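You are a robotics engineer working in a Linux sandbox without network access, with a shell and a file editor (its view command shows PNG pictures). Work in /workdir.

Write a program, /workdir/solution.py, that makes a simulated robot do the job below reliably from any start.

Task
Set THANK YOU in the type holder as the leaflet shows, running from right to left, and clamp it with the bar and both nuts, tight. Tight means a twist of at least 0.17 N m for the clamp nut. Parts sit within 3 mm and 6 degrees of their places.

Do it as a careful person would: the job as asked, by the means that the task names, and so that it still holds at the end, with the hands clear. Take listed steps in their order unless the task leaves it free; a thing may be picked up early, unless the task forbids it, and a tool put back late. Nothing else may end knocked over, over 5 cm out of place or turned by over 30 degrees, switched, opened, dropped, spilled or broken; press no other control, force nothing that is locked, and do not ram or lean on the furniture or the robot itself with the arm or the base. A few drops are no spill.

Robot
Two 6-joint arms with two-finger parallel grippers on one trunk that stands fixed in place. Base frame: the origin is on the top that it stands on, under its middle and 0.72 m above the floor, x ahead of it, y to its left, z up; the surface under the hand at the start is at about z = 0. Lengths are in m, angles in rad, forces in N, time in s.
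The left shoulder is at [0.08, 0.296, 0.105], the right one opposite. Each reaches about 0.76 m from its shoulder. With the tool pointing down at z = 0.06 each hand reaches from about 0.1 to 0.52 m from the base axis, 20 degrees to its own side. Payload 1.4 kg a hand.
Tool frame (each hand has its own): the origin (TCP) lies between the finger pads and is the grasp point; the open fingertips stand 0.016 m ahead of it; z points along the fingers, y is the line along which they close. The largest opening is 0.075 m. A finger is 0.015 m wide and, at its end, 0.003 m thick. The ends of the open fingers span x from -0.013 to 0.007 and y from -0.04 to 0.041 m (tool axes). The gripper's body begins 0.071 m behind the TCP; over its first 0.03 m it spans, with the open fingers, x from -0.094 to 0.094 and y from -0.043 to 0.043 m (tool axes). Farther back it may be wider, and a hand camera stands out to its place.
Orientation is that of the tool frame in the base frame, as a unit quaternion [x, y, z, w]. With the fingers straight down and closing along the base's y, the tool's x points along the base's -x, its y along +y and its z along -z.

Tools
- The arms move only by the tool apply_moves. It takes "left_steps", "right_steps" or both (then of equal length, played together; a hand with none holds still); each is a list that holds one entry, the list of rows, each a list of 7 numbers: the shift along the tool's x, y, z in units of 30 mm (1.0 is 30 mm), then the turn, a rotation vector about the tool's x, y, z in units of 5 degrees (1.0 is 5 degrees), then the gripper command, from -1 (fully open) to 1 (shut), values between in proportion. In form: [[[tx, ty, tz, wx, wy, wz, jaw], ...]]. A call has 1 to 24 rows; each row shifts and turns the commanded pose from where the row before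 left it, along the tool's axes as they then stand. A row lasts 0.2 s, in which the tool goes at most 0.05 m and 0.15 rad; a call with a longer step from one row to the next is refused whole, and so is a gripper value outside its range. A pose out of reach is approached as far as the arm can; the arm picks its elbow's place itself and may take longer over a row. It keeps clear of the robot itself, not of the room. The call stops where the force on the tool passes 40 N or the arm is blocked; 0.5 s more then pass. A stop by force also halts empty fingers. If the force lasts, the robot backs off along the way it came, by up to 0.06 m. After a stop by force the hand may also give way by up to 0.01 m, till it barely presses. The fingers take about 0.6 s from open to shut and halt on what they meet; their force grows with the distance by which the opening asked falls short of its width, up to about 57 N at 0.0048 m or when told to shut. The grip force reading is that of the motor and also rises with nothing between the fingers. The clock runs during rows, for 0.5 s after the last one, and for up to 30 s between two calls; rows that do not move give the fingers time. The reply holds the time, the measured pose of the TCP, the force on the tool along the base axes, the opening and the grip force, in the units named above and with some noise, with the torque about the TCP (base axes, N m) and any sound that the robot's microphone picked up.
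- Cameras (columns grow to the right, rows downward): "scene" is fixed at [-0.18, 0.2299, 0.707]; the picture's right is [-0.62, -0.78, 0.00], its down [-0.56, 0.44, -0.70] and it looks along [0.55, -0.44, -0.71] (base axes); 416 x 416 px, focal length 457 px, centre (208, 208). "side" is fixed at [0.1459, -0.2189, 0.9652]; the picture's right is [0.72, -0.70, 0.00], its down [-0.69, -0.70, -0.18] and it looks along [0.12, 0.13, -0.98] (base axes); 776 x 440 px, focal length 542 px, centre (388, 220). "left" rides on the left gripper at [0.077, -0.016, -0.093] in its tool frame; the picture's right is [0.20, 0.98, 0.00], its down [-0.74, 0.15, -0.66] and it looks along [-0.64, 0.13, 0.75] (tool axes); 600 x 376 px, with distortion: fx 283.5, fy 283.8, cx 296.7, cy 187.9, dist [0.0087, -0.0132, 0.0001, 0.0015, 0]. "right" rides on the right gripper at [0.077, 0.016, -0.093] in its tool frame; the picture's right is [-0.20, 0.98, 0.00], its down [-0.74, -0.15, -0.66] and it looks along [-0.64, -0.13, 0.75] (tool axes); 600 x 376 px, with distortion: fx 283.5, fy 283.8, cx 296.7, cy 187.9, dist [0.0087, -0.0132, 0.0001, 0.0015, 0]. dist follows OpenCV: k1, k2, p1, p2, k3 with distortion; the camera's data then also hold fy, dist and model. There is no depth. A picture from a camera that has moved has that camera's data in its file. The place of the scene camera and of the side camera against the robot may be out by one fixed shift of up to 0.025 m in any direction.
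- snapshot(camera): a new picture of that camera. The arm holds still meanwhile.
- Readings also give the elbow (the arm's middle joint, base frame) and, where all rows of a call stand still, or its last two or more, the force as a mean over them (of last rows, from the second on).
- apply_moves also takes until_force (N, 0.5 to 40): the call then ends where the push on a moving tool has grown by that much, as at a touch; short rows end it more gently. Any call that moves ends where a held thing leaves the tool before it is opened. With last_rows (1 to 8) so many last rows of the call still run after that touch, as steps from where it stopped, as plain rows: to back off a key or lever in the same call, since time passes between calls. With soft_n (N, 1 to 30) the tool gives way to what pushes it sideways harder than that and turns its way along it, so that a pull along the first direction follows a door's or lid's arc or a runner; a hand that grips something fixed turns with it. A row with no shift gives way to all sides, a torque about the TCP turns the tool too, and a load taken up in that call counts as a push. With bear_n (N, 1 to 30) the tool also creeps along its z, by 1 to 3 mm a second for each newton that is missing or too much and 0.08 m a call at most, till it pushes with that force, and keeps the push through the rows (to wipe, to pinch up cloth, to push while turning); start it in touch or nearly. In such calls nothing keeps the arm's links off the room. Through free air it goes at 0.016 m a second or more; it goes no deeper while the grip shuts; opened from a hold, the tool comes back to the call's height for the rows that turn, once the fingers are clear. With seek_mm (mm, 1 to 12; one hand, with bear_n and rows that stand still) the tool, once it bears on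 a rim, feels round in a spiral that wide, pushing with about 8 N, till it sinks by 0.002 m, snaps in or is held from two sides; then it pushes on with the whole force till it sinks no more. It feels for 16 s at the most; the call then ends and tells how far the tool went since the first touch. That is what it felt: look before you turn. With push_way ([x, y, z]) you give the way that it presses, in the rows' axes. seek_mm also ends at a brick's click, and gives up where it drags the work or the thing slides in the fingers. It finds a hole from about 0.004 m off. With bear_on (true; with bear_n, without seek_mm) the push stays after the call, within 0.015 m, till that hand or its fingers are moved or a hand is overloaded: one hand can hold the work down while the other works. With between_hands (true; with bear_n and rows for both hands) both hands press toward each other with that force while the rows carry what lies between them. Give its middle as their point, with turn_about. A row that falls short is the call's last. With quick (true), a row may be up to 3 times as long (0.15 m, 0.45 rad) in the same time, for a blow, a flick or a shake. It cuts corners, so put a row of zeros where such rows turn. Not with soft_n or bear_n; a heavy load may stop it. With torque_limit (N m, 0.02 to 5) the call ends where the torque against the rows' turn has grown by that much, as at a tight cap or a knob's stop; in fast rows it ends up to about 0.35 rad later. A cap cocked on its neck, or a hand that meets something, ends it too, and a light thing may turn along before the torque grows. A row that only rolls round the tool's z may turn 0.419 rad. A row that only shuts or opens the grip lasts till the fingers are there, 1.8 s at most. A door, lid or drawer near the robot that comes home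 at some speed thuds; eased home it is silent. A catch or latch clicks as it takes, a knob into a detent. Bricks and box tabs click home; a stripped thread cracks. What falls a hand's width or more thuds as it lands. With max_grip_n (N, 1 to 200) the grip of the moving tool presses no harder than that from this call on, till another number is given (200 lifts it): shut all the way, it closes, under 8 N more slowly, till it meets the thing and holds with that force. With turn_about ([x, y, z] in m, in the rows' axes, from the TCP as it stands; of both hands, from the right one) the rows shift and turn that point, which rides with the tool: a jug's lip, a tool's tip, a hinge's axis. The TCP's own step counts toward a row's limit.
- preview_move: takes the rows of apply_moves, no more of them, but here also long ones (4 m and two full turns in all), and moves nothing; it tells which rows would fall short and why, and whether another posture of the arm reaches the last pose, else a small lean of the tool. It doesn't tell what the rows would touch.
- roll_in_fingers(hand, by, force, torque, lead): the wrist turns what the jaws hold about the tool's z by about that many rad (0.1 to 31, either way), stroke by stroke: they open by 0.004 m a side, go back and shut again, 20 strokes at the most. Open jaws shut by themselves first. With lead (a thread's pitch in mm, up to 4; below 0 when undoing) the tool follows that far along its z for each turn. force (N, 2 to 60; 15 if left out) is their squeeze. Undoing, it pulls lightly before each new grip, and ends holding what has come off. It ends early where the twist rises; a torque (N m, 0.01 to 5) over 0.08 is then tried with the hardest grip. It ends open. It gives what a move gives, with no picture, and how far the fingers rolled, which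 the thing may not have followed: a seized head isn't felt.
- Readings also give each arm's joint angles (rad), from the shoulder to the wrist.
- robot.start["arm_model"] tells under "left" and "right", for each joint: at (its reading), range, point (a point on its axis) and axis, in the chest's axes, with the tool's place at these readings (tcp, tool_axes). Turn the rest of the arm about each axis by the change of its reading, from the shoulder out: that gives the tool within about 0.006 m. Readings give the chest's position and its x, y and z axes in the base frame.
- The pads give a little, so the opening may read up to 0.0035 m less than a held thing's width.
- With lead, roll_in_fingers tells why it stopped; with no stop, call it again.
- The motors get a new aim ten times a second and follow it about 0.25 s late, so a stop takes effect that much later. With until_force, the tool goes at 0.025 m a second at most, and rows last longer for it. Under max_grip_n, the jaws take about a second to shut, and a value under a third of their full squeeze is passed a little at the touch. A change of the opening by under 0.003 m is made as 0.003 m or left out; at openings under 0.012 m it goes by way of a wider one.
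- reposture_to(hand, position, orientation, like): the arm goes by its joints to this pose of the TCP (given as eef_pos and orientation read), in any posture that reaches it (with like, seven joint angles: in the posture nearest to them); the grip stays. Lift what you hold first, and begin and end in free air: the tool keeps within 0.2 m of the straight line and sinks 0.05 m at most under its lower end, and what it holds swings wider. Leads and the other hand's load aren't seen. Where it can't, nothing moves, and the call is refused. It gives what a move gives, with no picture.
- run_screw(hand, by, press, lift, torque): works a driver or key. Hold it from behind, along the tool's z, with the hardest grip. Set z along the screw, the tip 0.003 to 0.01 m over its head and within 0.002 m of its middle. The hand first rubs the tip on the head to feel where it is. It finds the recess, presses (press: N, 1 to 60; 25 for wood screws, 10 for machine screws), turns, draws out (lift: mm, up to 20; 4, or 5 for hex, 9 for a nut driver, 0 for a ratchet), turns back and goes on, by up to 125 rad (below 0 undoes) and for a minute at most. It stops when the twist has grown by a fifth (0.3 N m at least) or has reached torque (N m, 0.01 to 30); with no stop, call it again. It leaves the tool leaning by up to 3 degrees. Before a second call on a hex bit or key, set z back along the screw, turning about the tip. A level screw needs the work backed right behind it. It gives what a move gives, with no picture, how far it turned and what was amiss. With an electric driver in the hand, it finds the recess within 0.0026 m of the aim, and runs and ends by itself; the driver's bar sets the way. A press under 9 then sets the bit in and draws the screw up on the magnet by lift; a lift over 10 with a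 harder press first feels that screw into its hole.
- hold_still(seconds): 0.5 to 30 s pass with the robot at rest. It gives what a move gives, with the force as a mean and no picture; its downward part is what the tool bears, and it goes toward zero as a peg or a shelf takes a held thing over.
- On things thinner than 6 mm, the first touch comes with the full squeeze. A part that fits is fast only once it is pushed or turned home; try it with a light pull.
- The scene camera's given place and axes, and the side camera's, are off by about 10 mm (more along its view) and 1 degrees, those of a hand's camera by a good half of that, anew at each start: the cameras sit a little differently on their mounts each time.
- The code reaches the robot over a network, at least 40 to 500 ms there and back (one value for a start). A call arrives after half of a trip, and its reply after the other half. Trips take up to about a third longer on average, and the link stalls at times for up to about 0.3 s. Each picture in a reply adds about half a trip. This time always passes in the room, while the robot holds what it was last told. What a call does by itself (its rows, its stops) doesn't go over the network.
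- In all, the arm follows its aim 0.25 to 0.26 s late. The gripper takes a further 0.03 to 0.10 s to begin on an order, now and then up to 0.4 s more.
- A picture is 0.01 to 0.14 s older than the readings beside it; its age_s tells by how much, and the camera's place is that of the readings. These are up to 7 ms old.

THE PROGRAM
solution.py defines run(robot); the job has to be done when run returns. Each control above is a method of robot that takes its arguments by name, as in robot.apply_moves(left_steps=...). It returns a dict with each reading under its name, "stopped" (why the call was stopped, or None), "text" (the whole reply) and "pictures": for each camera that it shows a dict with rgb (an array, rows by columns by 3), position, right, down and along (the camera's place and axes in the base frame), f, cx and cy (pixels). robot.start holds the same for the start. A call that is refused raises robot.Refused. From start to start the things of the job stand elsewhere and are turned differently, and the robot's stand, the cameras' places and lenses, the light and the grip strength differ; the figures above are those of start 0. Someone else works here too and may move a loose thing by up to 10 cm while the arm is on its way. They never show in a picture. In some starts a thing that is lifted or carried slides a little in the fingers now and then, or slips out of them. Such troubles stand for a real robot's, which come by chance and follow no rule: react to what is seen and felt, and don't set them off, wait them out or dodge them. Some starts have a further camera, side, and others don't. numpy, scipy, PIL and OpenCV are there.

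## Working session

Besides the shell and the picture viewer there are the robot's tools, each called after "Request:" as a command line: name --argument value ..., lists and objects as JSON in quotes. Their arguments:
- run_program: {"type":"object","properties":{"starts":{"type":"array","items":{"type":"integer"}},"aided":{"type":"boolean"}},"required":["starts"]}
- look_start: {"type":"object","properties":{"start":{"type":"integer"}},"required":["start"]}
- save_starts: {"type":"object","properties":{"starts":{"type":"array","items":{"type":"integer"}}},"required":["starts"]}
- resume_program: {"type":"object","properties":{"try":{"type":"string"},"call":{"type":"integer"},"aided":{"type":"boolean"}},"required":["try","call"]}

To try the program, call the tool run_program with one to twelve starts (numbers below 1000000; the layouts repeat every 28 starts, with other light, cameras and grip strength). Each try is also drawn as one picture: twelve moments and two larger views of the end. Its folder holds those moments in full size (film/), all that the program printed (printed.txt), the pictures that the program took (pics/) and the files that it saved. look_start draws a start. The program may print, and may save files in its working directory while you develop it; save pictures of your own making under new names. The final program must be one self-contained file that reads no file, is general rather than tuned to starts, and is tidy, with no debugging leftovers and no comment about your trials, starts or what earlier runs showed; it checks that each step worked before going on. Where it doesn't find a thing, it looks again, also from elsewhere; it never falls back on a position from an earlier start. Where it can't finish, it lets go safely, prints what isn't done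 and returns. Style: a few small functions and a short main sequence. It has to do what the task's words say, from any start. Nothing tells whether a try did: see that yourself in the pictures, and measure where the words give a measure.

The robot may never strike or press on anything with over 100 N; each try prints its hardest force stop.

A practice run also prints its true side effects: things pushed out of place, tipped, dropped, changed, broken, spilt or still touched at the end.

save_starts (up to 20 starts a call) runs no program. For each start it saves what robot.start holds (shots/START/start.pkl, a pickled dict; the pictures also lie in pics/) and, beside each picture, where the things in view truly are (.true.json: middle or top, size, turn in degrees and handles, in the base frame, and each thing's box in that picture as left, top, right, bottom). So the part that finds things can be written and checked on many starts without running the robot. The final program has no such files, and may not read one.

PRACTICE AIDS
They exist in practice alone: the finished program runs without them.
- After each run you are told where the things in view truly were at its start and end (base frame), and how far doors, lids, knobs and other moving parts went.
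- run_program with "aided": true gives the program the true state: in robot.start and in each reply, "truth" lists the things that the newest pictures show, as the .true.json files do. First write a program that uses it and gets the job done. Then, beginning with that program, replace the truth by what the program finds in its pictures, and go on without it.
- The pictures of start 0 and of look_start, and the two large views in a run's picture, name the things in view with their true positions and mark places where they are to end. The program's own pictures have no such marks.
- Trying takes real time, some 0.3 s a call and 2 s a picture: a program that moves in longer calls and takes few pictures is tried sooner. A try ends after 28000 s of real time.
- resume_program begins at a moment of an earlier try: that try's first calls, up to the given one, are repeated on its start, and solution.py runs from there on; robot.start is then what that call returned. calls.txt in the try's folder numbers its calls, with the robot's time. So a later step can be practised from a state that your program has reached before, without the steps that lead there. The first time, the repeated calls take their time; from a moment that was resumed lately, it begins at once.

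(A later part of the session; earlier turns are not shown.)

```bash
cd /workdir; cat src/f_grips.py src/g_bench.py
```

```text
# ---------------------------------------------------------------- grips and their planning

PINCH = .012 * EZ
PAD = MM * grid([-3.5, -.5, 2.5, 5.5], [0], [9, 12, 15])
SLACK = 5 * MM
HOVER = .028


def skin(solid, step):
    """Points on a solid's corners and on the lines between them."""
    return np.vstack([solid.corners, along(list(itertools.combinations(solid.corners, 2)), step)[:, 0]])


def thinned(points, step):
    return points[np.unique((points / step).round(), axis=0, return_index=True)[1]]


FINGER_SKIN = np.vstack([thinned(skin(Solid(part), step), step) for part, step in zip(FINGER, (.004, .011, .016))])
BODY_SKIN = np.vstack([thinned(skin(solid, .016), .016 + .02 * i) for i, solid in enumerate([PALM, *WRIST])])
HAND_SKIN = np.vstack([*both_fingers(FINGER_SKIN, 0), BODY_SKIN])
HAND_DOUBT = .025 * np.linalg.norm(HAND_SKIN - PINCH, axis=1, keepdims=True) * EZ
HAND_SIDE = np.repeat([.5, -.5, 0], [len(FINGER_SKIN), len(FINGER_SKIN), len(BODY_SKIN)])[:, None] * EY


def hand_points(tools, widths):
    return carry(tools, HAND_SKIN + HAND_SIDE * np.reshape(widths, (-1, 1, 1)))


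def clear_of(solids, tools, width):
    points = carry(tools, np.vstack(both_fingers(FINGER_SKIN[FINGER_SKIN[:, 2] > -.02], width)))
    return np.min([solid.distance(points).min(1) for solid in solids], 0)


class Relief:
    """The heights of solids on a millimetre grid, widened by several margins."""

    SIZE, MARGINS = 1200, (1, 2, 4, 7)

    def __init__(self, solids):
        heights = np.zeros((self.SIZE, self.SIZE), np.float32)
        for solid in solids:
            i, j = np.mgrid[tuple(map(slice, self.cells(solid.corners.min(0)), np.add(self.cells(solid.corners.max(0)), 1)))]
            points = np.dstack([i - self.SIZE / 2, j - self.SIZE / 2, 0 * i]) * MM
            roof = solid.normals[:, 2] > 1e-3
            points[..., 2] = ((points @ solid.normals[roof].T + solid.offsets[roof]) / -solid.normals[roof, 2]).min(-1)
            heights[i, j] = np.maximum(heights[i, j], points[..., 2] * (solid.distance(points) < .3 * MM))
        self.layers = np.dstack([cv2.dilate(heights, cv2.getStructuringElement(cv2.MORPH_ELLIPSE, (2 * m + 1, 2 * m + 1)))
                                 for m in self.MARGINS])

    def cells(self, points):
        return tuple(np.clip(np.round(points[..., k] / MM).astype(int) + self.SIZE // 2, 0, self.SIZE - 1) for k in (0, 1))

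    def headroom(self, points):
        """For each margin, how far a set of points stays above the solids."""
        return (points[..., 2:] - self.layers[self.cells(points)]).min(-2)


def pinches(shape, seats, width, pitches, offsets, heights):
    """Grips in a shape's frame: tool poses, widths and the cost of a poor hold.

    The fingers close along the y axis of a seat, at offsets along its x axis. They go as far down
    its z axis as the shape allows, and stay some heights above that.
    """
    local = frame(place=np.outer(offsets, EX) * MM)[:, None] @ down(0., np.array(pitches) * DEG) @ frame(place=-PINCH)
    tools = (seats[:, None] @ local.reshape(-1, 4, 4)).reshape(-1, 4, 4)
    ups = np.repeat(seats[:, :3, 2], len(tools) // len(seats), 0) * MM

    def free(tools):
        return np.minimum(*[clear_of(shape.solids, tools, width + 2 * slack) for slack in (1.2 * MM, SLACK)]) > 1.1 * MM

    for _ in range(8):
        tools = shifted(tools, .5 * ups * ~free(tools)[:, None])
    tools = np.concatenate([shifted(tools, height * ups) for height in heights])
    cover = np.any([solid.distance(carry(tools, PAD)) < .3 * MM for solid in shape.solids], 0).mean(1)
    good = (cover > .3) & free(tools)
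    snag = (shape is not BAR) & (clear_of(shape.solids, tools, width + SLACK) < 2.2 * MM)
    return tools[good], np.full(good.sum(), width), (3 * (1 - cover) ** 2 + 1.5 * snag)[good]


def seats(yaws, place, roll=0):
    """Seats for grips at a place in millimetres, rolled about the shape's x axis."""
    return frame(roll * DEG * EX, np.array(place) * MM) @ frame(np.outer(yaws, EZ) * DEG)


@functools.cache
def grips_of(shape):
    if shape is NUT:
        kinds = [(seats(range(0, 360, 15), (0, 0, 6)), 2 * NUT_RADIUS, range(-70, 71, 10), (-2, 0, 2), (0, 1, 2, 3))]
    elif shape is BAR:
        pitches, offsets = range(-40, 41, 10), (0, -20, 20, -40, 40)
        kinds = [(seats((0, 180), (0, 0, 9.6)), .006, pitches, offsets, (0, 1.4))]
        kinds += [(seats((0, 180), (0, -9 * side, 2), 90 * side), .004, pitches, offsets, (0, 1.4)) for side in (1, -1)]
        for roll in (22, 30, 38, 46):
            width = .015 * np.cos(roll * DEG) + .012 * np.sin(roll * DEG)
            kinds += [(seats((0, 180), (0, -4.5 * side, 6), roll * side), width, pitches, offsets, (-1, 0, 1)) for side in (1, -1)]
    else:
        around, top = range(0, 360, 8), 20 if shape is SPACER else 23
        kinds = [(seats((0, 180), (0, 2.5, 14.8)), .018, range(0, 360, 6), np.linspace(-4.4, 4.4, 9), (0, 1.7)),
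                 (seats((90, 270), (0, 2.5, 6.5)), shape.width, around, (-2.5, 0, 2.5), (0, 5, 9.5)),
                 (seats((0, 180), (0, 2.5, top / 2), 90), top * MM, around, (-3.5, -2, 0, 2, 3.5), (0,))]
    return [np.concatenate(column) for column in zip(*[pinches(shape, *kind) for kind in kinds])]


def fit_for_work(shape, tools, margin, beside):
    """Which grips let a part be put into its final place, perhaps beside another type."""
    square = np.abs(tools[:, 1, 1]) > .98
    if shape is NUT:
        return (tools[:, 2, 2] < -.99) & (np.linalg.norm(tools[:, :2, 3], axis=1) < .004 - margin) & (tools[:, 2, 3] < .0215 - margin)
    if shape is BAR:
        return square & (tools[:, 2, 2] < -.85) & (np.abs(tools[:, 0, 3] + PINCH[2] * tools[:, 0, 2]) < .03)
    neighbour, rim = box((shape.width / 2, .03), (-.0095, .0145), (0, .023)), box((-.2, .2), (-.1, .1), (0, .0102))
    return square & (tools[:, 2, 2] < -.8) & (clear_of([rim, neighbour][:1 + beside], tools, .018) > margin)


def effort(arm, tools, widths, relief):
    """How awkward it is to bring the open hand to poses; infinite where it can't be done."""
    cost = np.full(len(tools), np.inf)
    able = np.flatnonzero(tools[:, 2, 2] < -.5)
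    headroom = relief.headroom(hand_points(tools[able], widths[able] + 2 * SLACK) - HAND_DOUBT)
    able, headroom = able[headroom[:, 0] > 0], headroom[headroom[:, 0] > 0]
    if len(able):
        room = arm.solve(np.stack([tools[able], lifted(tools[able], HOVER)]))[1].min(0)
        tight = np.clip(1 - headroom / .003, 0, 1) @ [1, 1.5, .8, .7] + 3 * np.maximum(0, 1 - room / .2)
        lean = np.linalg.norm(tools[able, :2, 2], axis=1)
        cost[able] = np.where(room > .04, tight + 1.5 * lean + 5 * lean ** 3, np.inf)
    return cost


class Stop:
    """A way to set a part down in between: the pose it comes to rest in and those it may be released in."""

    def __init__(self, shape, rest, yaw, place):
        size = np.ptp(carry(rest, shape.corners), axis=0)
        safe = np.minimum(np.arctan(size[[1, 0, 1, 0], None] / size[2]) / DEG - 15, 33)
        count, angles = {NUT: (6, (20, 40)), BAR: (2, (15, 30, 42, 54))}.get(shape, (4, [safe]))
        leans = np.vstack([0 * EX, *[angle * DEG * heading(np.arange(count) * 2 * np.pi / count) for angle in angles]])
        self.releases = grounded(shape, frame(yaw * EZ) @ frame(leans) @ rest, place)
        self.pose, self.penalties, self.rest = self.releases[0], 2.3 * np.linalg.norm(leans, axis=1) ** .5, np.inf

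    def efforts(self, arm, tools, widths, relief):
        return np.array([effort(arm, pose @ tools, widths, relief) for pose in self.releases]) + self.penalties[:, None]


def weigh_stops(stops, efforts, holds, final):
    """The cost of getting a part to its place from each grip, by way of as many stops as it takes."""
    onward = final
    for _ in range(3):
        for stop, costs in zip(stops, efforts):
            stop.rest = 4 + (costs[0] + holds + onward).min()
        onward = np.min([final] + [costs.min(0) + stop.rest for stop, costs in zip(stops, efforts)], 0)
    return onward


# ---------------------------------------------------------------- what lies on the table

FIXED = [HOLDER, *RESTS, *STUDS]
SLOTTED = [box(SLOT_X, SLOT_Y, (0, SLOT_Z)), *[box(HOLDER_X, y, (0, HOLDER_Z)) for y in zip(HOLDER_Y, SLOT_Y)],
           *[box(x, HOLDER_Y, (0, HOLDER_Z)) for x in zip(HOLDER_X, SLOT_X)]]
ON_HOLDER = grid(np.linspace(-.105, .105, 7), [-.018, .018], [HOLDER_Z + .005])
TABLE = grid(np.arange(-.32, .33, .03), np.arange(-.23, .22, .03), [.015])


def apart(a, b):
    return np.linalg.norm((np.asarray(a) - b)[..., :2], axis=-1)


def vacant(points, solids):
    return np.all([solid.distance(points) > 2.5 * MM for solid in solids if solid is not HOLDER], 0)


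class Bench:
    """The arm and what it knows of the parts: those still loose, those in place and the one in the hand."""

    def __init__(self, arm):
        self.arm, self.loose, self.placed, self.surveys = arm, [], [], 0
        self.held = self.grip = self.goals = None
        self.doubtful = []  # places that may not be free
        self.spoilt = []  # tool poses at which a grasp failed

    @property
    def carried(self):
        """The pose of the held part."""
        return self.arm.tool @ inv(self.grip)

    def solids(self, but=None):
        return FIXED + [solid for part in self.loose + self.placed if part is not but for solid in part.solids]

    def relief(self, but=None):
        return Relief([MAT, *SLOTTED, *self.solids(but)[1:], *self.arm.walls])

    def survey(self, views=()):
        """Look over the whole table, each time from other places and a little farther out."""
        arm, scale = self.arm, [1 + .09 * (self.surveys % 3)] * 2 + [1]
        targets = grid(np.linspace(-.27, .27, 7), np.linspace(-.17, .17, 5), [.015]) * scale
        views = [*views, *take_views(arm, choose_views(arm, targets, TABLE * scale, .21, 22 - len(views), views))]
        self.surveys += 1
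        arm.walls[0] = find_leaflet(views)
        if all(part.shape is not BAR for part in self.placed):
            self.loose = [part for part in self.loose if part.shape is not BAR] + [find_bar(views, FIXED, arm.walls)]
        self.scan(views, np.zeros(3), np.inf)
        self.loose.sort(key=lambda part: -part.score)

    def scan(self, views, middle, radius):
        """Recognise anew the small parts that lie about a place. Missing ones are sought on the holder too."""
        known = [part for part in self.loose if part.shape is not BAR and apart(part.middle, middle) < radius]
        tried = [part.middle for part in known if self.examine(part.middle, views, part)]
        lost = len(tried) < len(known)
        for _ in range(2):
            places = suspects(views, self.solids(), self.arm.walls)
            for place in places[apart(places, middle) < radius][:25]:
                if all(apart(place, other) > .008 for other in tried) and all(apart(place, part.middle) > .016 for part in self.loose):
                    tried.append(place)
                    self.examine(place, views)
        if lost or radius == np.inf and self.surveys > 1:
            for place in ON_HOLDER[apart(ON_HOLDER, middle) < radius]:
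                self.examine(place, views)

    def examine(self, place, views, former=None):
        """Note the part that the views show at a place, if any, instead of a former one."""
        solids = self.solids(former)
        views = nearest_views(views, place, solids)
        if len(views) < 2:
            return False
        span = 18 if ground(place) > MAT_Z else 9
        shifts = grid(*[np.arange(-span, span + 1, 1.8) * MM] * 2, [0])
        shifts = shifts[vacant(place + shifts, solids) | ~shifts.round(4).any(1)]
        part = recognise(place, shifts, views, solids + [MAT])
        self.loose = [other for other in self.loose if other is not former]
        found = part.score > (15 if ground(part.middle) == SLOT_Z else 22) and part.support > .51 and vacant(part.middle, solids)
        if found or former: print('examine', found, former and former.shape.name, part.shape.name, part.middle * 1000, round(np.arccos(min(1, part.pose[2, 2])) / DEG), round(part.score), round(part.support, 2), len(views))  #DEV
        if found:
            self.loose.append(part)
        elif former:
            self.doubtful.append(place)
        return found

    def close_views(self, part):
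        """Views of a part's place from several sides."""
        long = part.shape is BAR
        targets = carry(part.pose, part.shape.middle + np.outer([-.09, 0, .09] if long else [0], EX))
        cells = (targets[:, None] + grid([-.02, 0, .02], [-.02, 0, .02], [0])).reshape(-1, 3)
        return take_views(self.arm, choose_views(self.arm, targets, cells, .17, 3 + long))

    def inspect(self, part):
        """Look at a loose part's place and note what is there now."""
        views = self.close_views(part)
        if part.shape is not BAR:
            self.scan(views, part.middle, .06)
        else:
            self.loose.remove(part)
            bar = fit_bar(part.pose @ frame(place=BAR.middle), views, self.solids())
            print('inspect bar', gap(bar.pose, part.pose) * np.repeat([1000, 57.3], 3), round(bar.score), round(bar.support, 2))  #DEV
            self.loose += [bar] * bool(bar.support > .45)

    def candidates(self, shape):
        kinds = [shape] + sorted(UNREAD * (shape.name in LETTERS), key=lambda kind: abs(kind.width - shape.width))
        return sorted((part for kind in kinds for part in self.loose if part.shape is kind), key=lambda part: ground(part.middle) <= MAT_Z)

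    def find(self, shape):
        """A loose part of a shape, or else a type that can't be read as it lies, just seen from close by."""
        for _ in range(5):
            count = len(self.loose)
            for part in self.candidates(shape)[:1]:
                with contextlib.suppress(Trouble):
                    self.inspect(part)
                for found in self.candidates(shape):
                    if apart(found.middle, part.middle) < .06:
                        return found
            if len(self.loose) < count or not self.candidates(shape):
                self.survey()
        raise Failure(f'the {shape.name} is not found')

    def sight(self, part, views):
        """Whether close views show a part about where it should be; if so, its pose is corrected."""
        turns = nudge(np.tile(part.pose, (7, 1, 1)), np.outer(np.arange(-3, 4) * 6 * DEG * (part.shape is not NUT), np.eye(6)[5]))
        poses = search(part.shape, turns, grid(*[np.arange(-8, 9) * MM] * 2, [0]), views, 2)
        solids, spread = self.solids(part), LEVEL if views[0].support > LOCATED else LOOSE
        fits = refine(part.shape, np.vstack([poses, part.pose[None]]), views, solids, spread)
        found = max(fits, key=lambda fit: (vacant(fit.middle, solids), fit.score))
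        print('sight', part.shape.name, gap(found.pose, part.pose) * np.repeat([1000, 57.3], 3), round(found.score), round(found.support, 2), round(views[0].support, 2))  #DEV
        if found.support > .45:
            part.pose = found.pose
        return found.support > .45

    def free_places(self, part):
        """Places on the mat with room around them, the best first; for the bar, its rests."""
        if part.shape is BAR:
            return [np.array([0, .12, .018])]
        places = grid(np.arange(-.24, .241, .01), np.arange(-.06, .15, .01), [MAT_Z])
        room = np.min([solid.distance(places + .006 * EZ) for solid in self.solids(part)] +
                      [np.maximum(apart(places, place) - .015, .02) for place in self.doubtful], 0)
        costs = .05 * apart(places, [0, 0, 0]) - np.minimum(room, .045)
        return places[distinct(frame(place=places / 15), costs, 3)]

    def release(self, pose):
        """Note that the held part has left the hand, about at a pose."""
        part, self.held = self.held, None
        part.pose = pose
        self.loose.insert(0, part)
        return part

    def accept(self, part):
        self.loose.remove(part)
        self.placed.append(part)
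```

```bash
cd /workdir; cat src/h_hands.py src/i_job.py
```

```text
# ---------------------------------------------------------------- picking and placing

ROUGHLY, CLOSELY = MM * np.array([[2.5, 2.5, 3, 30, 30, 30], [1.2, 1.2, 1, 25, 25, 25]])
FIRM, SLID, TURNED = MM * np.array([[.8, .3, .1, 10, 12, 10], [.2, .3, 2, 10, 80, 10], [1, .5, .7, 30, 80, 30]])
SLANTS = DEG * np.array([0 * EX, *sorted(grid([0, 15, -15, 30, -30], [0], [0, 20, -20]), key=np.linalg.norm)])
SKEWS = frame(SLANTS, PINCH) @ frame(place=-PINCH)  # where room is short, the fingers open less or come askew
SPARES = np.r_[2 * SLACK, SLACK, 2 * SLACK + .02 * np.linalg.norm(SLANTS[2:], axis=1)]
PENALTIES = np.r_[0, 3.3, 4 + 10 * np.linalg.norm(SLANTS[2:], axis=1)]


def check_hold(bench):
    """Look at the held part and correct the tool's pose on it, allowing for a slide in the fingers."""
    arm, shape, pose = bench.arm, bench.held.shape, inv(bench.grip)
    view = copy.copy(look(arm))
    view.pose = view.mount

    def fit(across, outward, pitches, spread):
        steps = grid(across, [0], outward, [0], pitches, [0]) * np.repeat([MM, DEG], 3)
        return refine(shape, frame(steps[:, 3:], steps[:, :3] + PINCH) @ shifted(pose, -PINCH), [view], [], spread, (3, 2))[0]

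    found = fit([-.8, 0, .8], [0], [0], FIRM)
    moved = max(fit(np.arange(-6, 7, 1.5), [0], [0], FIRM), fit([0], range(-4, 9, 2), range(-27, 28, 9), SLID), key=lambda part: part.score)
    scores = round(found.score), round(moved.score), 'MOVED' * int(moved.score > 1.45 * found.score + 3)  #DEV
    if moved.score > 1.45 * found.score + 3:
        found = refine(shape, moved.pose[None], [view], [], TURNED)[0]
    print('hold', shape.name, gap(found.pose, pose) * np.repeat([1000, 57.3], 3), *scores[:2], round(found.support, 2), arm.width, scores[2])  #DEV
    if arm.width < 0 or found.support < .3:
        raise Trouble(f'the {shape.name} is not in the hand')
    bench.grip = inv(found.pose)


def grasp(bench, part, aims, openings, grips, widths):
    """Pick a part up at the first of some aims that the arm gets to. The fingers centre it and square it to the grip."""
    arm = bench.arm
    arm.opening = openings[0]
    try:
        chosen = approach(arm, part.pose @ aims, HOVER)
    except Trouble:
        bench.spoilt += 2 * list(part.pose @ aims)
        raise
    aim, arm.opening = aims[chosen], openings[chosen]
    bench.spoilt.append(part.pose @ aim)
    for height, leeway in ((.012, ROUGHLY), (0, CLOSELY)):
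        if not bench.sight(part, [look(arm)]):
            raise Trouble(f'the {part.shape.name} is not where it was')
        arm.reach(lifted(part.pose @ aim, height), leeway)
    arm.grip(0)
    bench.loose.remove(part)
    error = gap(inv(part.pose @ aim) @ arm.tool, np.eye(4)) * [1, 0, 1, 0, 1, 0]
    bench.held, bench.grip = part, grips[chosen] @ frame(error[3:], error[:3])
    arm.follow(shifted(arm.tool, HOVER * EZ))
    print('grasp', chosen, round(widths[chosen] * 1000, 1), arm.width * 1000)  #DEV
    check_hold(bench)
    if not -3.5 * MM < arm.width - widths[chosen] < 1.5 * MM:
        raise Trouble(f'the {part.shape.name} is askew in the hand')
    bench.spoilt.pop()


def carry_over(bench, poses, height):
    """Bring the held part to a height over the first of some poses that the arm gets to; gives its index."""
    return approach(bench.arm, poses @ bench.grip, height, [carry(inv(bench.grip), bench.held.shape.corners)])


def let_go(bench, pose, slack=4 * MM):
    """Relax the arm, open the fingers a little and draw them off the part, which is left at a pose."""
    bench.arm.jump(bench.arm.joints)
    bench.arm.grip(bench.arm.width + 2 * slack)
    part = bench.release(pose)
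    bench.arm.follow(lifted(bench.arm.tool, HOVER))
    return part


class Plan:
    """The ways to get a part to one of its goals from each grip, directly or by stops for a new grip."""

    def __init__(self, bench, part, goals):
        self.bench, self.part, self.goals = bench, part, goals
        self.grips, self.widths, self.holds = grips_of(part.shape)
        self.relief, self.places, self.stops, self.efforts = bench.relief(part), list(bench.free_places(part)), [], []
        self.onward = self.final = self.finishing(self.grips, self.widths, 1.5 * MM).min(0)

    def finishing(self, grips, widths, margin):
        """For each goal and grip, the effort of bringing the part into all of the goal's poses."""
        arm, fit = self.bench.arm, fit_for_work(self.part.shape, grips, margin, bool(self.bench.placed))
        costs, relief = np.full((len(self.goals), len(grips)), np.inf), Relief(arm.walls)
        costs[:, fit] = np.max([[effort(arm, pose @ grips[fit], widths[fit], relief) for pose in goal] for goal in self.goals], 1)
        return costs + 5 * grips[:, 0, 2] ** 2

    def extend(self):
        """Take the stops at one more place into account."""
        shape, place = self.part.shape, self.places.pop(0)
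        upward = self.part.pose[2, 2]
        rests = shape.rests[:1 if upward > .7 or shape is BAR else 4 if upward > -.3 else 6]
        yaws = {BAR: (0, 180), NUT: range(0, 360, 60)}.get(shape, range(0, 360, 30))
        self.stops += [Stop(shape, rest, yaw * DEG, place) for rest in rests for yaw in yaws]
        self.efforts += [stop.efforts(self.bench.arm, self.grips, self.widths, self.relief) for stop in self.stops[len(self.efforts):]]
        self.onward = weigh_stops(self.stops, self.efforts, self.holds, self.final)

    def taking(self, skew, spare):
        """For each grip, the cost of taking the part as it lies with the fingers askew and opened by a spare width."""
        aims = self.grips @ skew
        costs = effort(self.bench.arm, self.part.pose @ aims, self.widths + spare - 2 * SLACK, self.relief) + self.holds
        for i in np.flatnonzero(np.isfinite(costs)):
            costs[i] += 0 if clear_of(self.part.shape.solids, aims[i, None], self.widths[i] + spare) > MM else np.inf
        for tool in self.bench.spoilt:
            costs += 3 * np.exp(-np.sum((gap(self.part.pose @ aims, tool) / np.repeat([.01, .25], 3)) ** 2, 1))
        return costs

    def first_grips(self, directly):
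        """The best ways to take the part: the tool's aims and openings, and the grips and widths that result."""
        taking = []
        for penalty, skew, spare in zip(PENALTIES, SKEWS, SPARES):
            if penalty < np.min(taking, initial=np.inf) + 3:
                taking.append(self.taking(skew, spare) + penalty)
        while self.places and np.isfinite(taking).any() and (taking + self.onward).min() > (14 if self.stops else 5.5 * directly):
            self.extend()
        costs, aims = (taking + self.onward).ravel(), (self.grips @ SKEWS[:len(taking), None]).reshape(-1, 4, 4)
        best = distinct(aims, costs, 20)
        if not best:
            raise Trouble(f'there is no way to grip the {self.part.shape.name}')
        ways, grips = np.divmod(best, len(self.grips))
        print('plan', self.part.shape.name, len(self.stops), costs.min().round(1), 'way', ways[0], len(taking), np.ravel(taking)[best[0]].round(1), 'tool z', (self.part.pose @ aims[best[0]])[:3, 2], aims[best[0]][:3, 3] * 1000)  #DEV
        return aims[best], self.widths[grips] + SPARES[ways], self.grips[grips], self.widths[grips]

    def next_stops(self):
        """The best poses to release the held part in, and those that it comes to rest in."""
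        arm, costs = self.bench.arm, []
        while True:
            costs += [stop.efforts(arm, self.bench.grip[None], np.array([arm.width]), self.relief)[:, 0] for stop in self.stops[len(costs):]]
            totals = np.array([cost + min(stop.rest, 50) for stop, each in zip(self.stops, costs) for cost in each])
            if not self.places or totals.min(initial=np.inf) < 14:
                break
            self.extend()
        poses = np.array([(release, stop.pose) for stop in self.stops for release in stop.releases])
        return poses[distinct(poses[:, 0], totals, 8)].swapaxes(0, 1)


def set_down(bench, plan):
    """Put the held part down where it can be gripped better."""
    arm, (releases, rests) = bench.arm, plan.next_stops()
    best = carry_over(bench, releases, .02)
    print('set_down', best, releases[best][:3, 3] * 1000, releases[best][:3, 2], (releases[best] @ bench.grip)[:3, 2])  #DEV
    with contextlib.suppress(Trouble):
        check_hold(bench)
    arm.reach(shifted(releases[best], .005 * EZ) @ bench.grip, ROUGHLY)
    if gap(bench.carried, releases[best])[2] > .011:
        bench.doubtful.append(releases[best][:3, 3])
        raise Trouble('something is in the way')
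    arm.follow(shifted(releases[best], -2 * MM * EZ) @ bench.grip)
    let_go(bench, rests[best])


def fetch(bench, shape, goals):
    """Get a part into the hand so that it can be put at one of the goals, regripping as needed.

    A goal is a list of poses that the part has to take. Gives the first pose of the goal chosen.
    """
    bench.goals = goals
    for _ in range(7):
        part = bench.find(shape)
        plan = Plan(bench, part, goals)
        grasp(bench, part, *plan.first_grips(part.shape is shape))
        costs = plan.finishing(bench.grip[None], np.array([bench.arm.width]), 0)[:, 0]
        if part.shape is shape and costs.min() < min([np.inf] + [stop.rest + 2 for stop in plan.stops]):
            return goals[costs.argmin(), 0]
        set_down(bench, plan)
    raise Trouble(f'the {shape.name} could not be gripped well')


def rise(arm):
    with contextlib.suppress(Trouble):
        arm.swing(raised(arm, arm.joints), free=False, pace=.4)


def recover(bench):
    """After a mishap, put down what is in the hand, or note where it was lost, and get the hand clear."""
    arm, part = bench.arm, bench.held
    for _ in range(3):
        if bench.held and arm.width > 0:
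            rise(arm)
            with contextlib.suppress(Trouble):
                set_down(bench, Plan(bench, part, bench.goals))
    if arm.opening == 0:
        arm.grip(max(arm.width, .02) + 2 * SLACK)
    if bench.held:
        place = bench.carried[:3, 3]
        bench.release(grounded(part.shape, bench.carried, np.r_[place[:2], ground(place)]))
    rise(arm)


def attempt(step, bench, *arguments):
    """Do a step, starting it anew after a mishap."""
    for tries_left in range(7, -1, -1):
        try:
            return step(bench, *arguments)
        except (Trouble, ValueError, IndexError) as trouble:
            print(f'{step.__name__}: {trouble}')
            if not isinstance(trouble, Trouble): import traceback; print(traceback.format_exc())  #DEV
            recover(bench)
            if not tries_left:
                raise Failure(trouble) from trouble


# ---------------------------------------------------------------- the job

ROW = [SPACER, *map(LETTERS.get, 'THANK'), SPACER, *map(LETTERS.get, 'YOU'), SPACER]
ROW_X = SLOT_X[1] - np.cumsum([shape.width for shape in ROW]) + [shape.width / 2 for shape in ROW]
SEATED_Z = HOLDER_Z + .004
TWIST = .26


def seat_type(bench, index):
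    """Tip a type into the slot foot first, square it on the wall, and push it up to its neighbour."""
    arm, x = bench.arm, ROW_X[index]
    goal = fetch(bench, ROW[index], frame([[0 * EX, 15 * DEG * EX]], [x, np.mean(SLOT_Y), SLOT_Z]))

    def pose(along_slot, off_wall, over_rim, tilt=0):
        foot = np.array([x, SLOT_Y[0], HOLDER_Z]) + MM * np.array([along_slot, off_wall, over_rim])
        return frame(tilt * DEG * EX, foot) @ frame(place=.0115 * EY)

    def move(*steps):
        for step in steps:
            arm.follow(pose(*step) @ bench.grip)
            print(' step', step, gap(arm.tool, pose(*step) @ bench.grip) * np.repeat([1000, 57.3], 3), arm.reading('ft_force'))  #DEV

    side = 1 if index == len(ROW) - 1 else -6
    carry_over(bench, pose(-6, 3, 3, 12)[None], .015)
    for _ in range(6):
        check_hold(bench)
        arm.reach(pose(-6, 3, 3, 12) @ bench.grip, CLOSELY)
        check_hold(bench)
        move(*[(2, 3, 3, 12)] * (side > 0), (side, 3, -4, 12), (side, -7, -5, 10), (side, -7, -6, -2), (side, -4, -9, -1))
        if bench.carried[2, 3] < HOLDER_Z - .004:
            break
        print('RETRY')  #DEV
        move((side, 0, 8))
    else:
        raise Trouble(f'the {ROW[index].name} does not go into the slot')
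    move((3, 0, -8), (0, 0, -11))
    part = let_go(bench, goal)

    def sits(views):
        return bench.sight(part, views) and np.all(np.abs(gap(part.pose, pose(-1, 0, -9))) < [.003, .002, .002, .09, .09, .09])

    if not (sits([look(arm)]) or sits(bench.close_views(part))):
        raise Trouble(f'the {part.shape.name} does not sit in the slot')
    bench.accept(part)


def peck(bench, entry, leeway, depth):
    """Hover over the pose at which a hole meets its stud, then sink on the shoulder alone, which keeps the aim.

    Gives the pose that the held part gets to.
    """
    arm = bench.arm
    arm.follow(shifted(entry, .007 * EZ) @ bench.grip)
    check_hold(bench)
    tool = entry @ bench.grip
    posture = arm.postures(tool)
    upward = np.eye(6)[1] / arm.slopes(posture)[1, 2]
    arm.reach(arm.tool_at(posture + .004 * upward), leeway, 6)
    arm.swing(arm.posture + (tool[2, 3] - depth - arm.tool[2, 3]) * upward, free=False, pace=.1)
    check_hold(bench)
    print('peck', gap(bench.carried, entry) * np.repeat([1000, 57.3], 3))  #DEV
    return bench.carried


def dithers(count):
    """Small shifts on a widening spiral, for tries after the first ones."""
    turns = np.maximum(0, np.arange(count) - 2)
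    return .5 * MM * np.sqrt(turns)[:, None] * heading(2.4 * turns)


def lay_bar(bench):
    """Lower the bar over both studs."""
    goal = fetch(bench, BAR, frame(np.outer([0, np.pi], EZ), [0, STUD_Y, HOLDER_Z])[:, None])
    entry = shifted(goal, (STUD_Z - HOLDER_Z) * EZ)
    carry_over(bench, entry[None], .018)
    for shift in dithers(14):
        pose = peck(bench, shifted(entry, shift), MM * np.array([.8, .8, 2.5, 20, 10, 7]), .007)
        if carry(pose, np.outer(STUD_X, EX))[:, 2].max() < STUD_Z - .003:
            break
    else:
        raise Trouble('the bar does not go over the studs')
    bench.arm.follow(shifted(goal, -MM * EZ) @ bench.grip)
    let_go(bench, goal, 3 * MM)
    bar = bench.find(BAR)
    if np.abs(carry(bar.pose, BAR.corners) - carry(goal, BAR.corners)).max() > 2.5 * MM:
        raise Trouble('the bar does not lie on the holder')
    bar.pose = goal
    bench.accept(bar)


def nut_height(arm, x):
    """How high the nut on a stud is."""
    seeds = frame(place=grid([x], [STUD_Y], np.arange(SEATED_Z, STUD_Z, MM)))
    nut = refine(NUT, seeds, [look(arm)], [], [.0003, .0003, .002, .01, .01, .1])[0]
    print('nut', nut.pose[:3, 3] * 1000, round(nut.support, 2))  #DEV
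    if nut.support < .45:
        raise Trouble('the nut is not on its stud')
    return nut.pose[2, 3]


def ring(arm, x, height):
    """The postures, in clockwise order, in which the fingers hold a nut on a stud."""
    joints, room = arm.solve(shifted(down(np.arange(0, 360, 7.5) * DEG), [x, STUD_Y, height + .018]))
    joints = joints[room > .15]
    return joints[np.argsort(joints[:, 5])]


def wind_to(arm, postures, index):
    """Turn the open hand about a nut to one of its postures."""
    now = np.abs(postures[:, 5] - arm.joints[5]).argmin()
    arm.swing(*postures[np.linspace(now, index, abs(now - index) + 1).astype(int)])


def spin(arm, x, height):
    """Turn a nut through one stroke with a grip so light that it slips once the nut is seated."""
    arm.reach(arm.tool_at(ring(arm, x, height)[0]), CLOSELY)
    arm.grip(0, 10)
    with contextlib.suppress(Trouble):
        arm.swing(*ring(arm, x, max(SEATED_Z, height - .6 * MM))[1:], free=False)
    arm.grip(2 * NUT_RADIUS + 2 * SLACK)


def tighten(arm, x):
    """Turn a seated nut with the full grip; gives the twist beyond what the same turn takes with open fingers."""
    postures = ring(arm, x, SEATED_Z)
    first = np.abs(postures[:, 5] + 20 * DEG).argmin()

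    def twists(limits):
        for posture, limit in zip(postures[first + 1:], limits):
            arm.swing(posture, free=False, pace=.3)
            yield arm.reading('wrist_torque')[2]
            print(' twist', arm.reading('wrist_torque'), limit, arm.reading('ft_force'), [k for k in arm.reply if 'sound' in k])  #DEV
            if arm.reading('wrist_torque')[2] > limit:
                return

    wind_to(arm, postures, first)
    idle = np.array(list(twists([np.inf] * 7)))
    wind_to(arm, postures, first)
    look(arm)
    arm.reach(arm.tool_at(postures[first]), CLOSELY)
    arm.grip(0)
    twist = max(loaded - empty for loaded, empty in zip(twists(idle + TWIST), idle))
    arm.grip(2 * NUT_RADIUS + 2 * SLACK)
    return twist


def put_nut(bench, x):
    """Set a nut on a stud."""
    goal = fetch(bench, NUT, frame(np.outer(np.arange(0, 360, 30) * DEG, EZ), [x, STUD_Y, STUD_Z])[:, None])
    carry_over(bench, goal[None], .015)
    for shift in dithers(10):
        if peck(bench, shifted(goal, shift), MM * np.array([.7, .7, 2.5, 25, 25, 100]), .005)[2, 3] < STUD_Z - MM:
            break
    else:
        raise Trouble('the nut does not go on its stud')
    bench.arm.grip(2 * NUT_RADIUS + 2 * SLACK)
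    nut = bench.release(goal)
    nut_height(bench.arm, x)
    bench.accept(nut)


def clamp(bench, x):
    """Put a nut on a stud, unless one is there, run it down and tighten it."""
    arm = bench.arm
    nut = next((part for part in bench.placed if part.shape is NUT and apart(part.middle, [x, STUD_Y, 0]) < .01), None)
    if nut:
        arm.opening = 2 * NUT_RADIUS + 2 * SLACK
        approach(arm, arm.tool_at(ring(arm, x, STUD_Z)), HOVER)
    else:
        put_nut(bench, x)
    height = nut_height(arm, x)
    for _ in range(18):
        wind_to(arm, ring(arm, x, height + MM), 0)
        height = nut_height(arm, x)
        spin(arm, x, height)
        if height < SEATED_Z + .4 * MM and tighten(arm, x) > .8 * TWIST:
            return rise(arm)
    raise Trouble('the nut does not get tight')


def retire(arm):
    """Take the open hand well away from the work."""
    with contextlib.suppress(Trouble):
        rise(arm)
        approach(arm, shifted(down(np.array([90, 45, 135]) * DEG), [.1, -.05, .16]), 0)


def run(robot):
    steps = [(f'the {shape.name} at place {index + 1} from the right', seat_type, index) for index, shape in enumerate(ROW)]
    steps += [('the bar', lay_bar), ('the right nut', clamp, STUD_X[0]), ('the left nut', clamp, STUD_X[1])]
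    try:
        arm, views = prepare(robot)
        bench = Bench(arm)
        try:
            attempt(Bench.survey, bench, views)
            while steps:
                checkpoint(bench, 14 - len(steps))  #DEV
                attempt(steps[0][1], bench, *steps[0][2:])
                steps.pop(0)
        finally:
            retire(arm)
        print('THANK YOU is set and clamped.')
    except Failure as failure:
        print(f'Stopped, as {failure}. Not done: {", ".join(step[0] for step in steps)}.')
```

```bash
cd /workdir; cat dev/cache.py dev/again.py dev/ed.py dev/s.sh dev/o.sh dev/w.sh; ls dev; ls runs | tail -40
```

```text
"""cached(run) -> (arm, Lazy {call: view}); python3 cache.py RUN... builds the caches"""
from views import *
import pickle,os
def build(run):
    arm,V=views_of(run)
    pickle.dump((arm.walls,{n:(v.pose,getattr(v,'support',0),v.joints,v.lag,v.width,v.mount) for n,v in V.items()}),open(f'/workdir/tmp/views_{run}.pkl','wb'))
class Lazy:
    def __init__(s,run):
        s.R=Replay(run);s.walls,s.D=pickle.load(open(f'/workdir/tmp/views_{run}.pkl','rb'));s.out=open(s.R.d+'/out.txt').read()
    def __getitem__(s,n):
        v=M.View(s.R.reply(n)['pictures']['right']);v.call=n
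        v.pose,v.support,v.joints,v.lag,v.width,v.mount=s.D[n];return v
    def before(s,n,count): return [s[k] for k in sorted(k for k in s.D if k<=n)[-count:]]
    def calls(s,word): return sorted({int(n) for n in re.findall(r'\[(\d+)\] '+word,s.out)})
if __name__=='__main__':
    for r in sys.argv[1:]: build(r)
"""upto(run,n): replay a run's own program from the checkpoint before call n; gives module, bench, {call: view}"""
import re,types,contextlib,io
from replay import *
from montage import montage
def upto(run,n,first=None,quiet=True):
    R=Replay(run);M=types.ModuleType('sol');sys.modules['sol']=M
    exec(compile(open(R.d+'/solution.py').read(),'solution.py','exec'),M.__dict__);cv2.setNumThreads(1)
    cps=[(int(t),int(c)) for t,c in re.findall(r'CHECKPOINT (\d+) call (\d+)',open(R.d+'/out.txt').read()) if int(c)<=(first or n)]
    R.L=R.L[:n+1] if R.number(0) is not None else 0
    V={};M.notes=[];loc=M.Arm.locate
    def locate(s,v):
        v.call=R.n;V[R.n]=v;return loc(s,v)
    M.Arm.locate=locate;M.checkpoint=lambda *a:None
    class U(pickle.Unpickler):
        def persistent_load(s,k): return R if k=='robot' else M._SH.get(k) or M.__dict__[k]
    box=[];B=M.Bench.__init__
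    M.Bench.__init__=lambda s,a:(B(s,a),box.append(s))[0]
    with contextlib.suppress(End),contextlib.redirect_stdout(io.StringIO() if quiet else sys.stdout):
        if not cps: M._run(R)
        else:
            t,R.n=cps[-1];box.append(U(open(f'{R.d}/state_{t}.pkl','rb')).load())
            steps=[(M.seat_type,i) for i in range(11)]+[(M.lay_bar,),(M.clamp,M.STUD_X[0]),(M.clamp,M.STUD_X[1])]
            with contextlib.suppress(M.Trouble):
                for s in steps[t:]: M.attempt(s[0],box[0],*s[1:])
    return M,box[0] if box else None,V
def crop(M,v,p,r=.03,models=(),size=380):
    u=v.project(p);k=r*v.focal[0]/np.linalg.norm(v.eye-p);sc=size/2/k
    A=np.array([[sc,0,size/2-u[0]*sc],[0,sc,size/2-u[1]*sc]]);im=cv2.warpAffine(v.rgb[...,::-1].copy(),A,(size,size),flags=cv2.INTER_CUBIC)
    im=(255*(im/255)**.7).astype(np.uint8)
    for P in models:
        if hasattr(P,'shape') and hasattr(P,'pose'):P=M.carry(P.pose,P.shape.edges[P.shape.shown(P.pose,v),0])
        for w in (v.project(P)-u)*sc+size/2:
            if abs(w).max()<2000:cv2.circle(im,tuple((w*16).astype(int)),14,(0,0,255),-1,cv2.LINE_AA,4)
    cv2.putText(im,str(getattr(v,'call','')),(5,20),0,.6,(0,255,255),2)
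    return im
def show(ims,c=4):
    ims=list(ims)
    while len(ims)%c and len(ims)>c:ims.append(0*ims[0])
    cv2.imwrite('/workdir/tmp/a.png',np.vstack([np.hstack(ims[i:i+c]) for i in range(0,len(ims),c)]))
def tell(bench):
    for p in bench.loose: print(p.shape.name,p.middle*1000,round(np.degrees(np.arccos(min(1,p.pose[2,2])))),round(p.score),round(p.support,2))
def bench_of(run,tag):
    import main as M
    R=Replay(run);SH={s.name:s for s in [*M.LETTERS.values(),M.UNREAD[0],M.SPACER,M.NUT,M.BAR]}
    class U(pickle.Unpickler):
        def persistent_load(s,k): return R if k=='robot' else SH.get(k) or M.__dict__[k]
    return U(open(f'{R.d}/state_{tag}.pkl','rb')).load()
def sub(p,*pairs):
    p='/workdir/src/'+p;s=open(p).read()
    for a,b in zip(pairs[::2],pairs[1::2]):
        assert a in s,(p,a[:60]);s=s.replace(a,b)
    open(p,'w').write(s)
def cut(p,a,b,new=''):
    p='/workdir/src/'+p;s=open(p).read();i=s.index(a);j=s.index(b,i) if b else len(s)
    open(p,'w').write(s[:i]+new+s[j:])
#!/bin/bash
# s.sh RUNNO: mishaps of all starts in a run
for d in /workdir/runs/$1_start*; do echo "== ${d##*/} $(grep -c RETRY $d/out.txt) retries, $(grep -c set_down $d/out.txt) set_downs, $(grep -c '] bars' $d/out.txt) surveys, $(grep -c '] peck' $d/out.txt) pecks, cp: $(grep CHECKP $d/out.txt | awk '{printf $5" "}')"; grep -E '^\[[0-9]+\] (seat_type|lay_bar|clamp|Stopped|THANK)|Error' $d/out.txt | cut -c1-130; done
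#!/bin/bash
# o.sh RUN : compact out.txt
cat /workdir/runs/$1*/out.txt | cut -c1-${2:-200} | awk '/  miss/{m=$0;n++;next} {if(n)print n,m;n=0;print}'
#!/bin/bash
# w.sh RUN from to [width]: part of compact out.txt
/workdir/dev/o.sh $1 ${4:-150} | awk -v a=$2 -v b=$3 '{match($0,/\[[0-9]+\]/);n=substr($0,RSTART+1,RLENGTH-2)+0; if(n>=a&&n<=b)print}'
__pycache__
again.py
build.py
cache.py
data.py
ed.py
exp1.py
exp2.py
exp3.py
exp4.py
exp5.py
exp6.py
holds.py
kin.py
main.py
montage.py
o.sh
old.py
pic.py
q1.py
q2.py
q3.py
q4.py
q5.py
q6.py
replay.py
s.sh
t1.py
t10.py
t11.py
t2.py
t3.py
t4.py
t5.py
t6.py
t7.py
t8.py
t9.py
truth.py
u1.py
u2.py
u3.py
u4.py
u5.py
v1.py
v2.py
v3.py
v4.py
views.py
vis.py
w.sh
w1.py
w2.py
w3.py
w4.py
w5.py
w6.py
wrap.py
x1.py
x2.py
x3.py
x4.py
x5.py
y1.py
y10.py
y11.py
y12.py
y13.py
y14.py
y15.py
y16.py
y17.py
y2.py
y3.py
y4.py
y5.py
y6.py
y7.py
y8.py
y9.py
z1.py
z10.py
z11.py
z12.py
z13.py
z14.py
z15.py
z2.py
z3.py
z4.py
z5.py
z6.py
z7.py
z8.py
z9.py
028_start8
029_start7
030_start7
031_start30
031_start31
031_start33
031_start36
031_start41
031_start43
031_start49
031_start56
032_start34
032_start47
032_start48
032_start54
032_start58
032_start59
032_start61
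032_start64
033_start47
033_start54
033_start61
033_start64
034_start65
034_start68
034_start70
034_start72
034_start74
034_start81
034_start83
034_start87
035_start60
035_start71
036_start105
036_start111
036_start115
036_start84
036_start95
036_start97
036_start99
```

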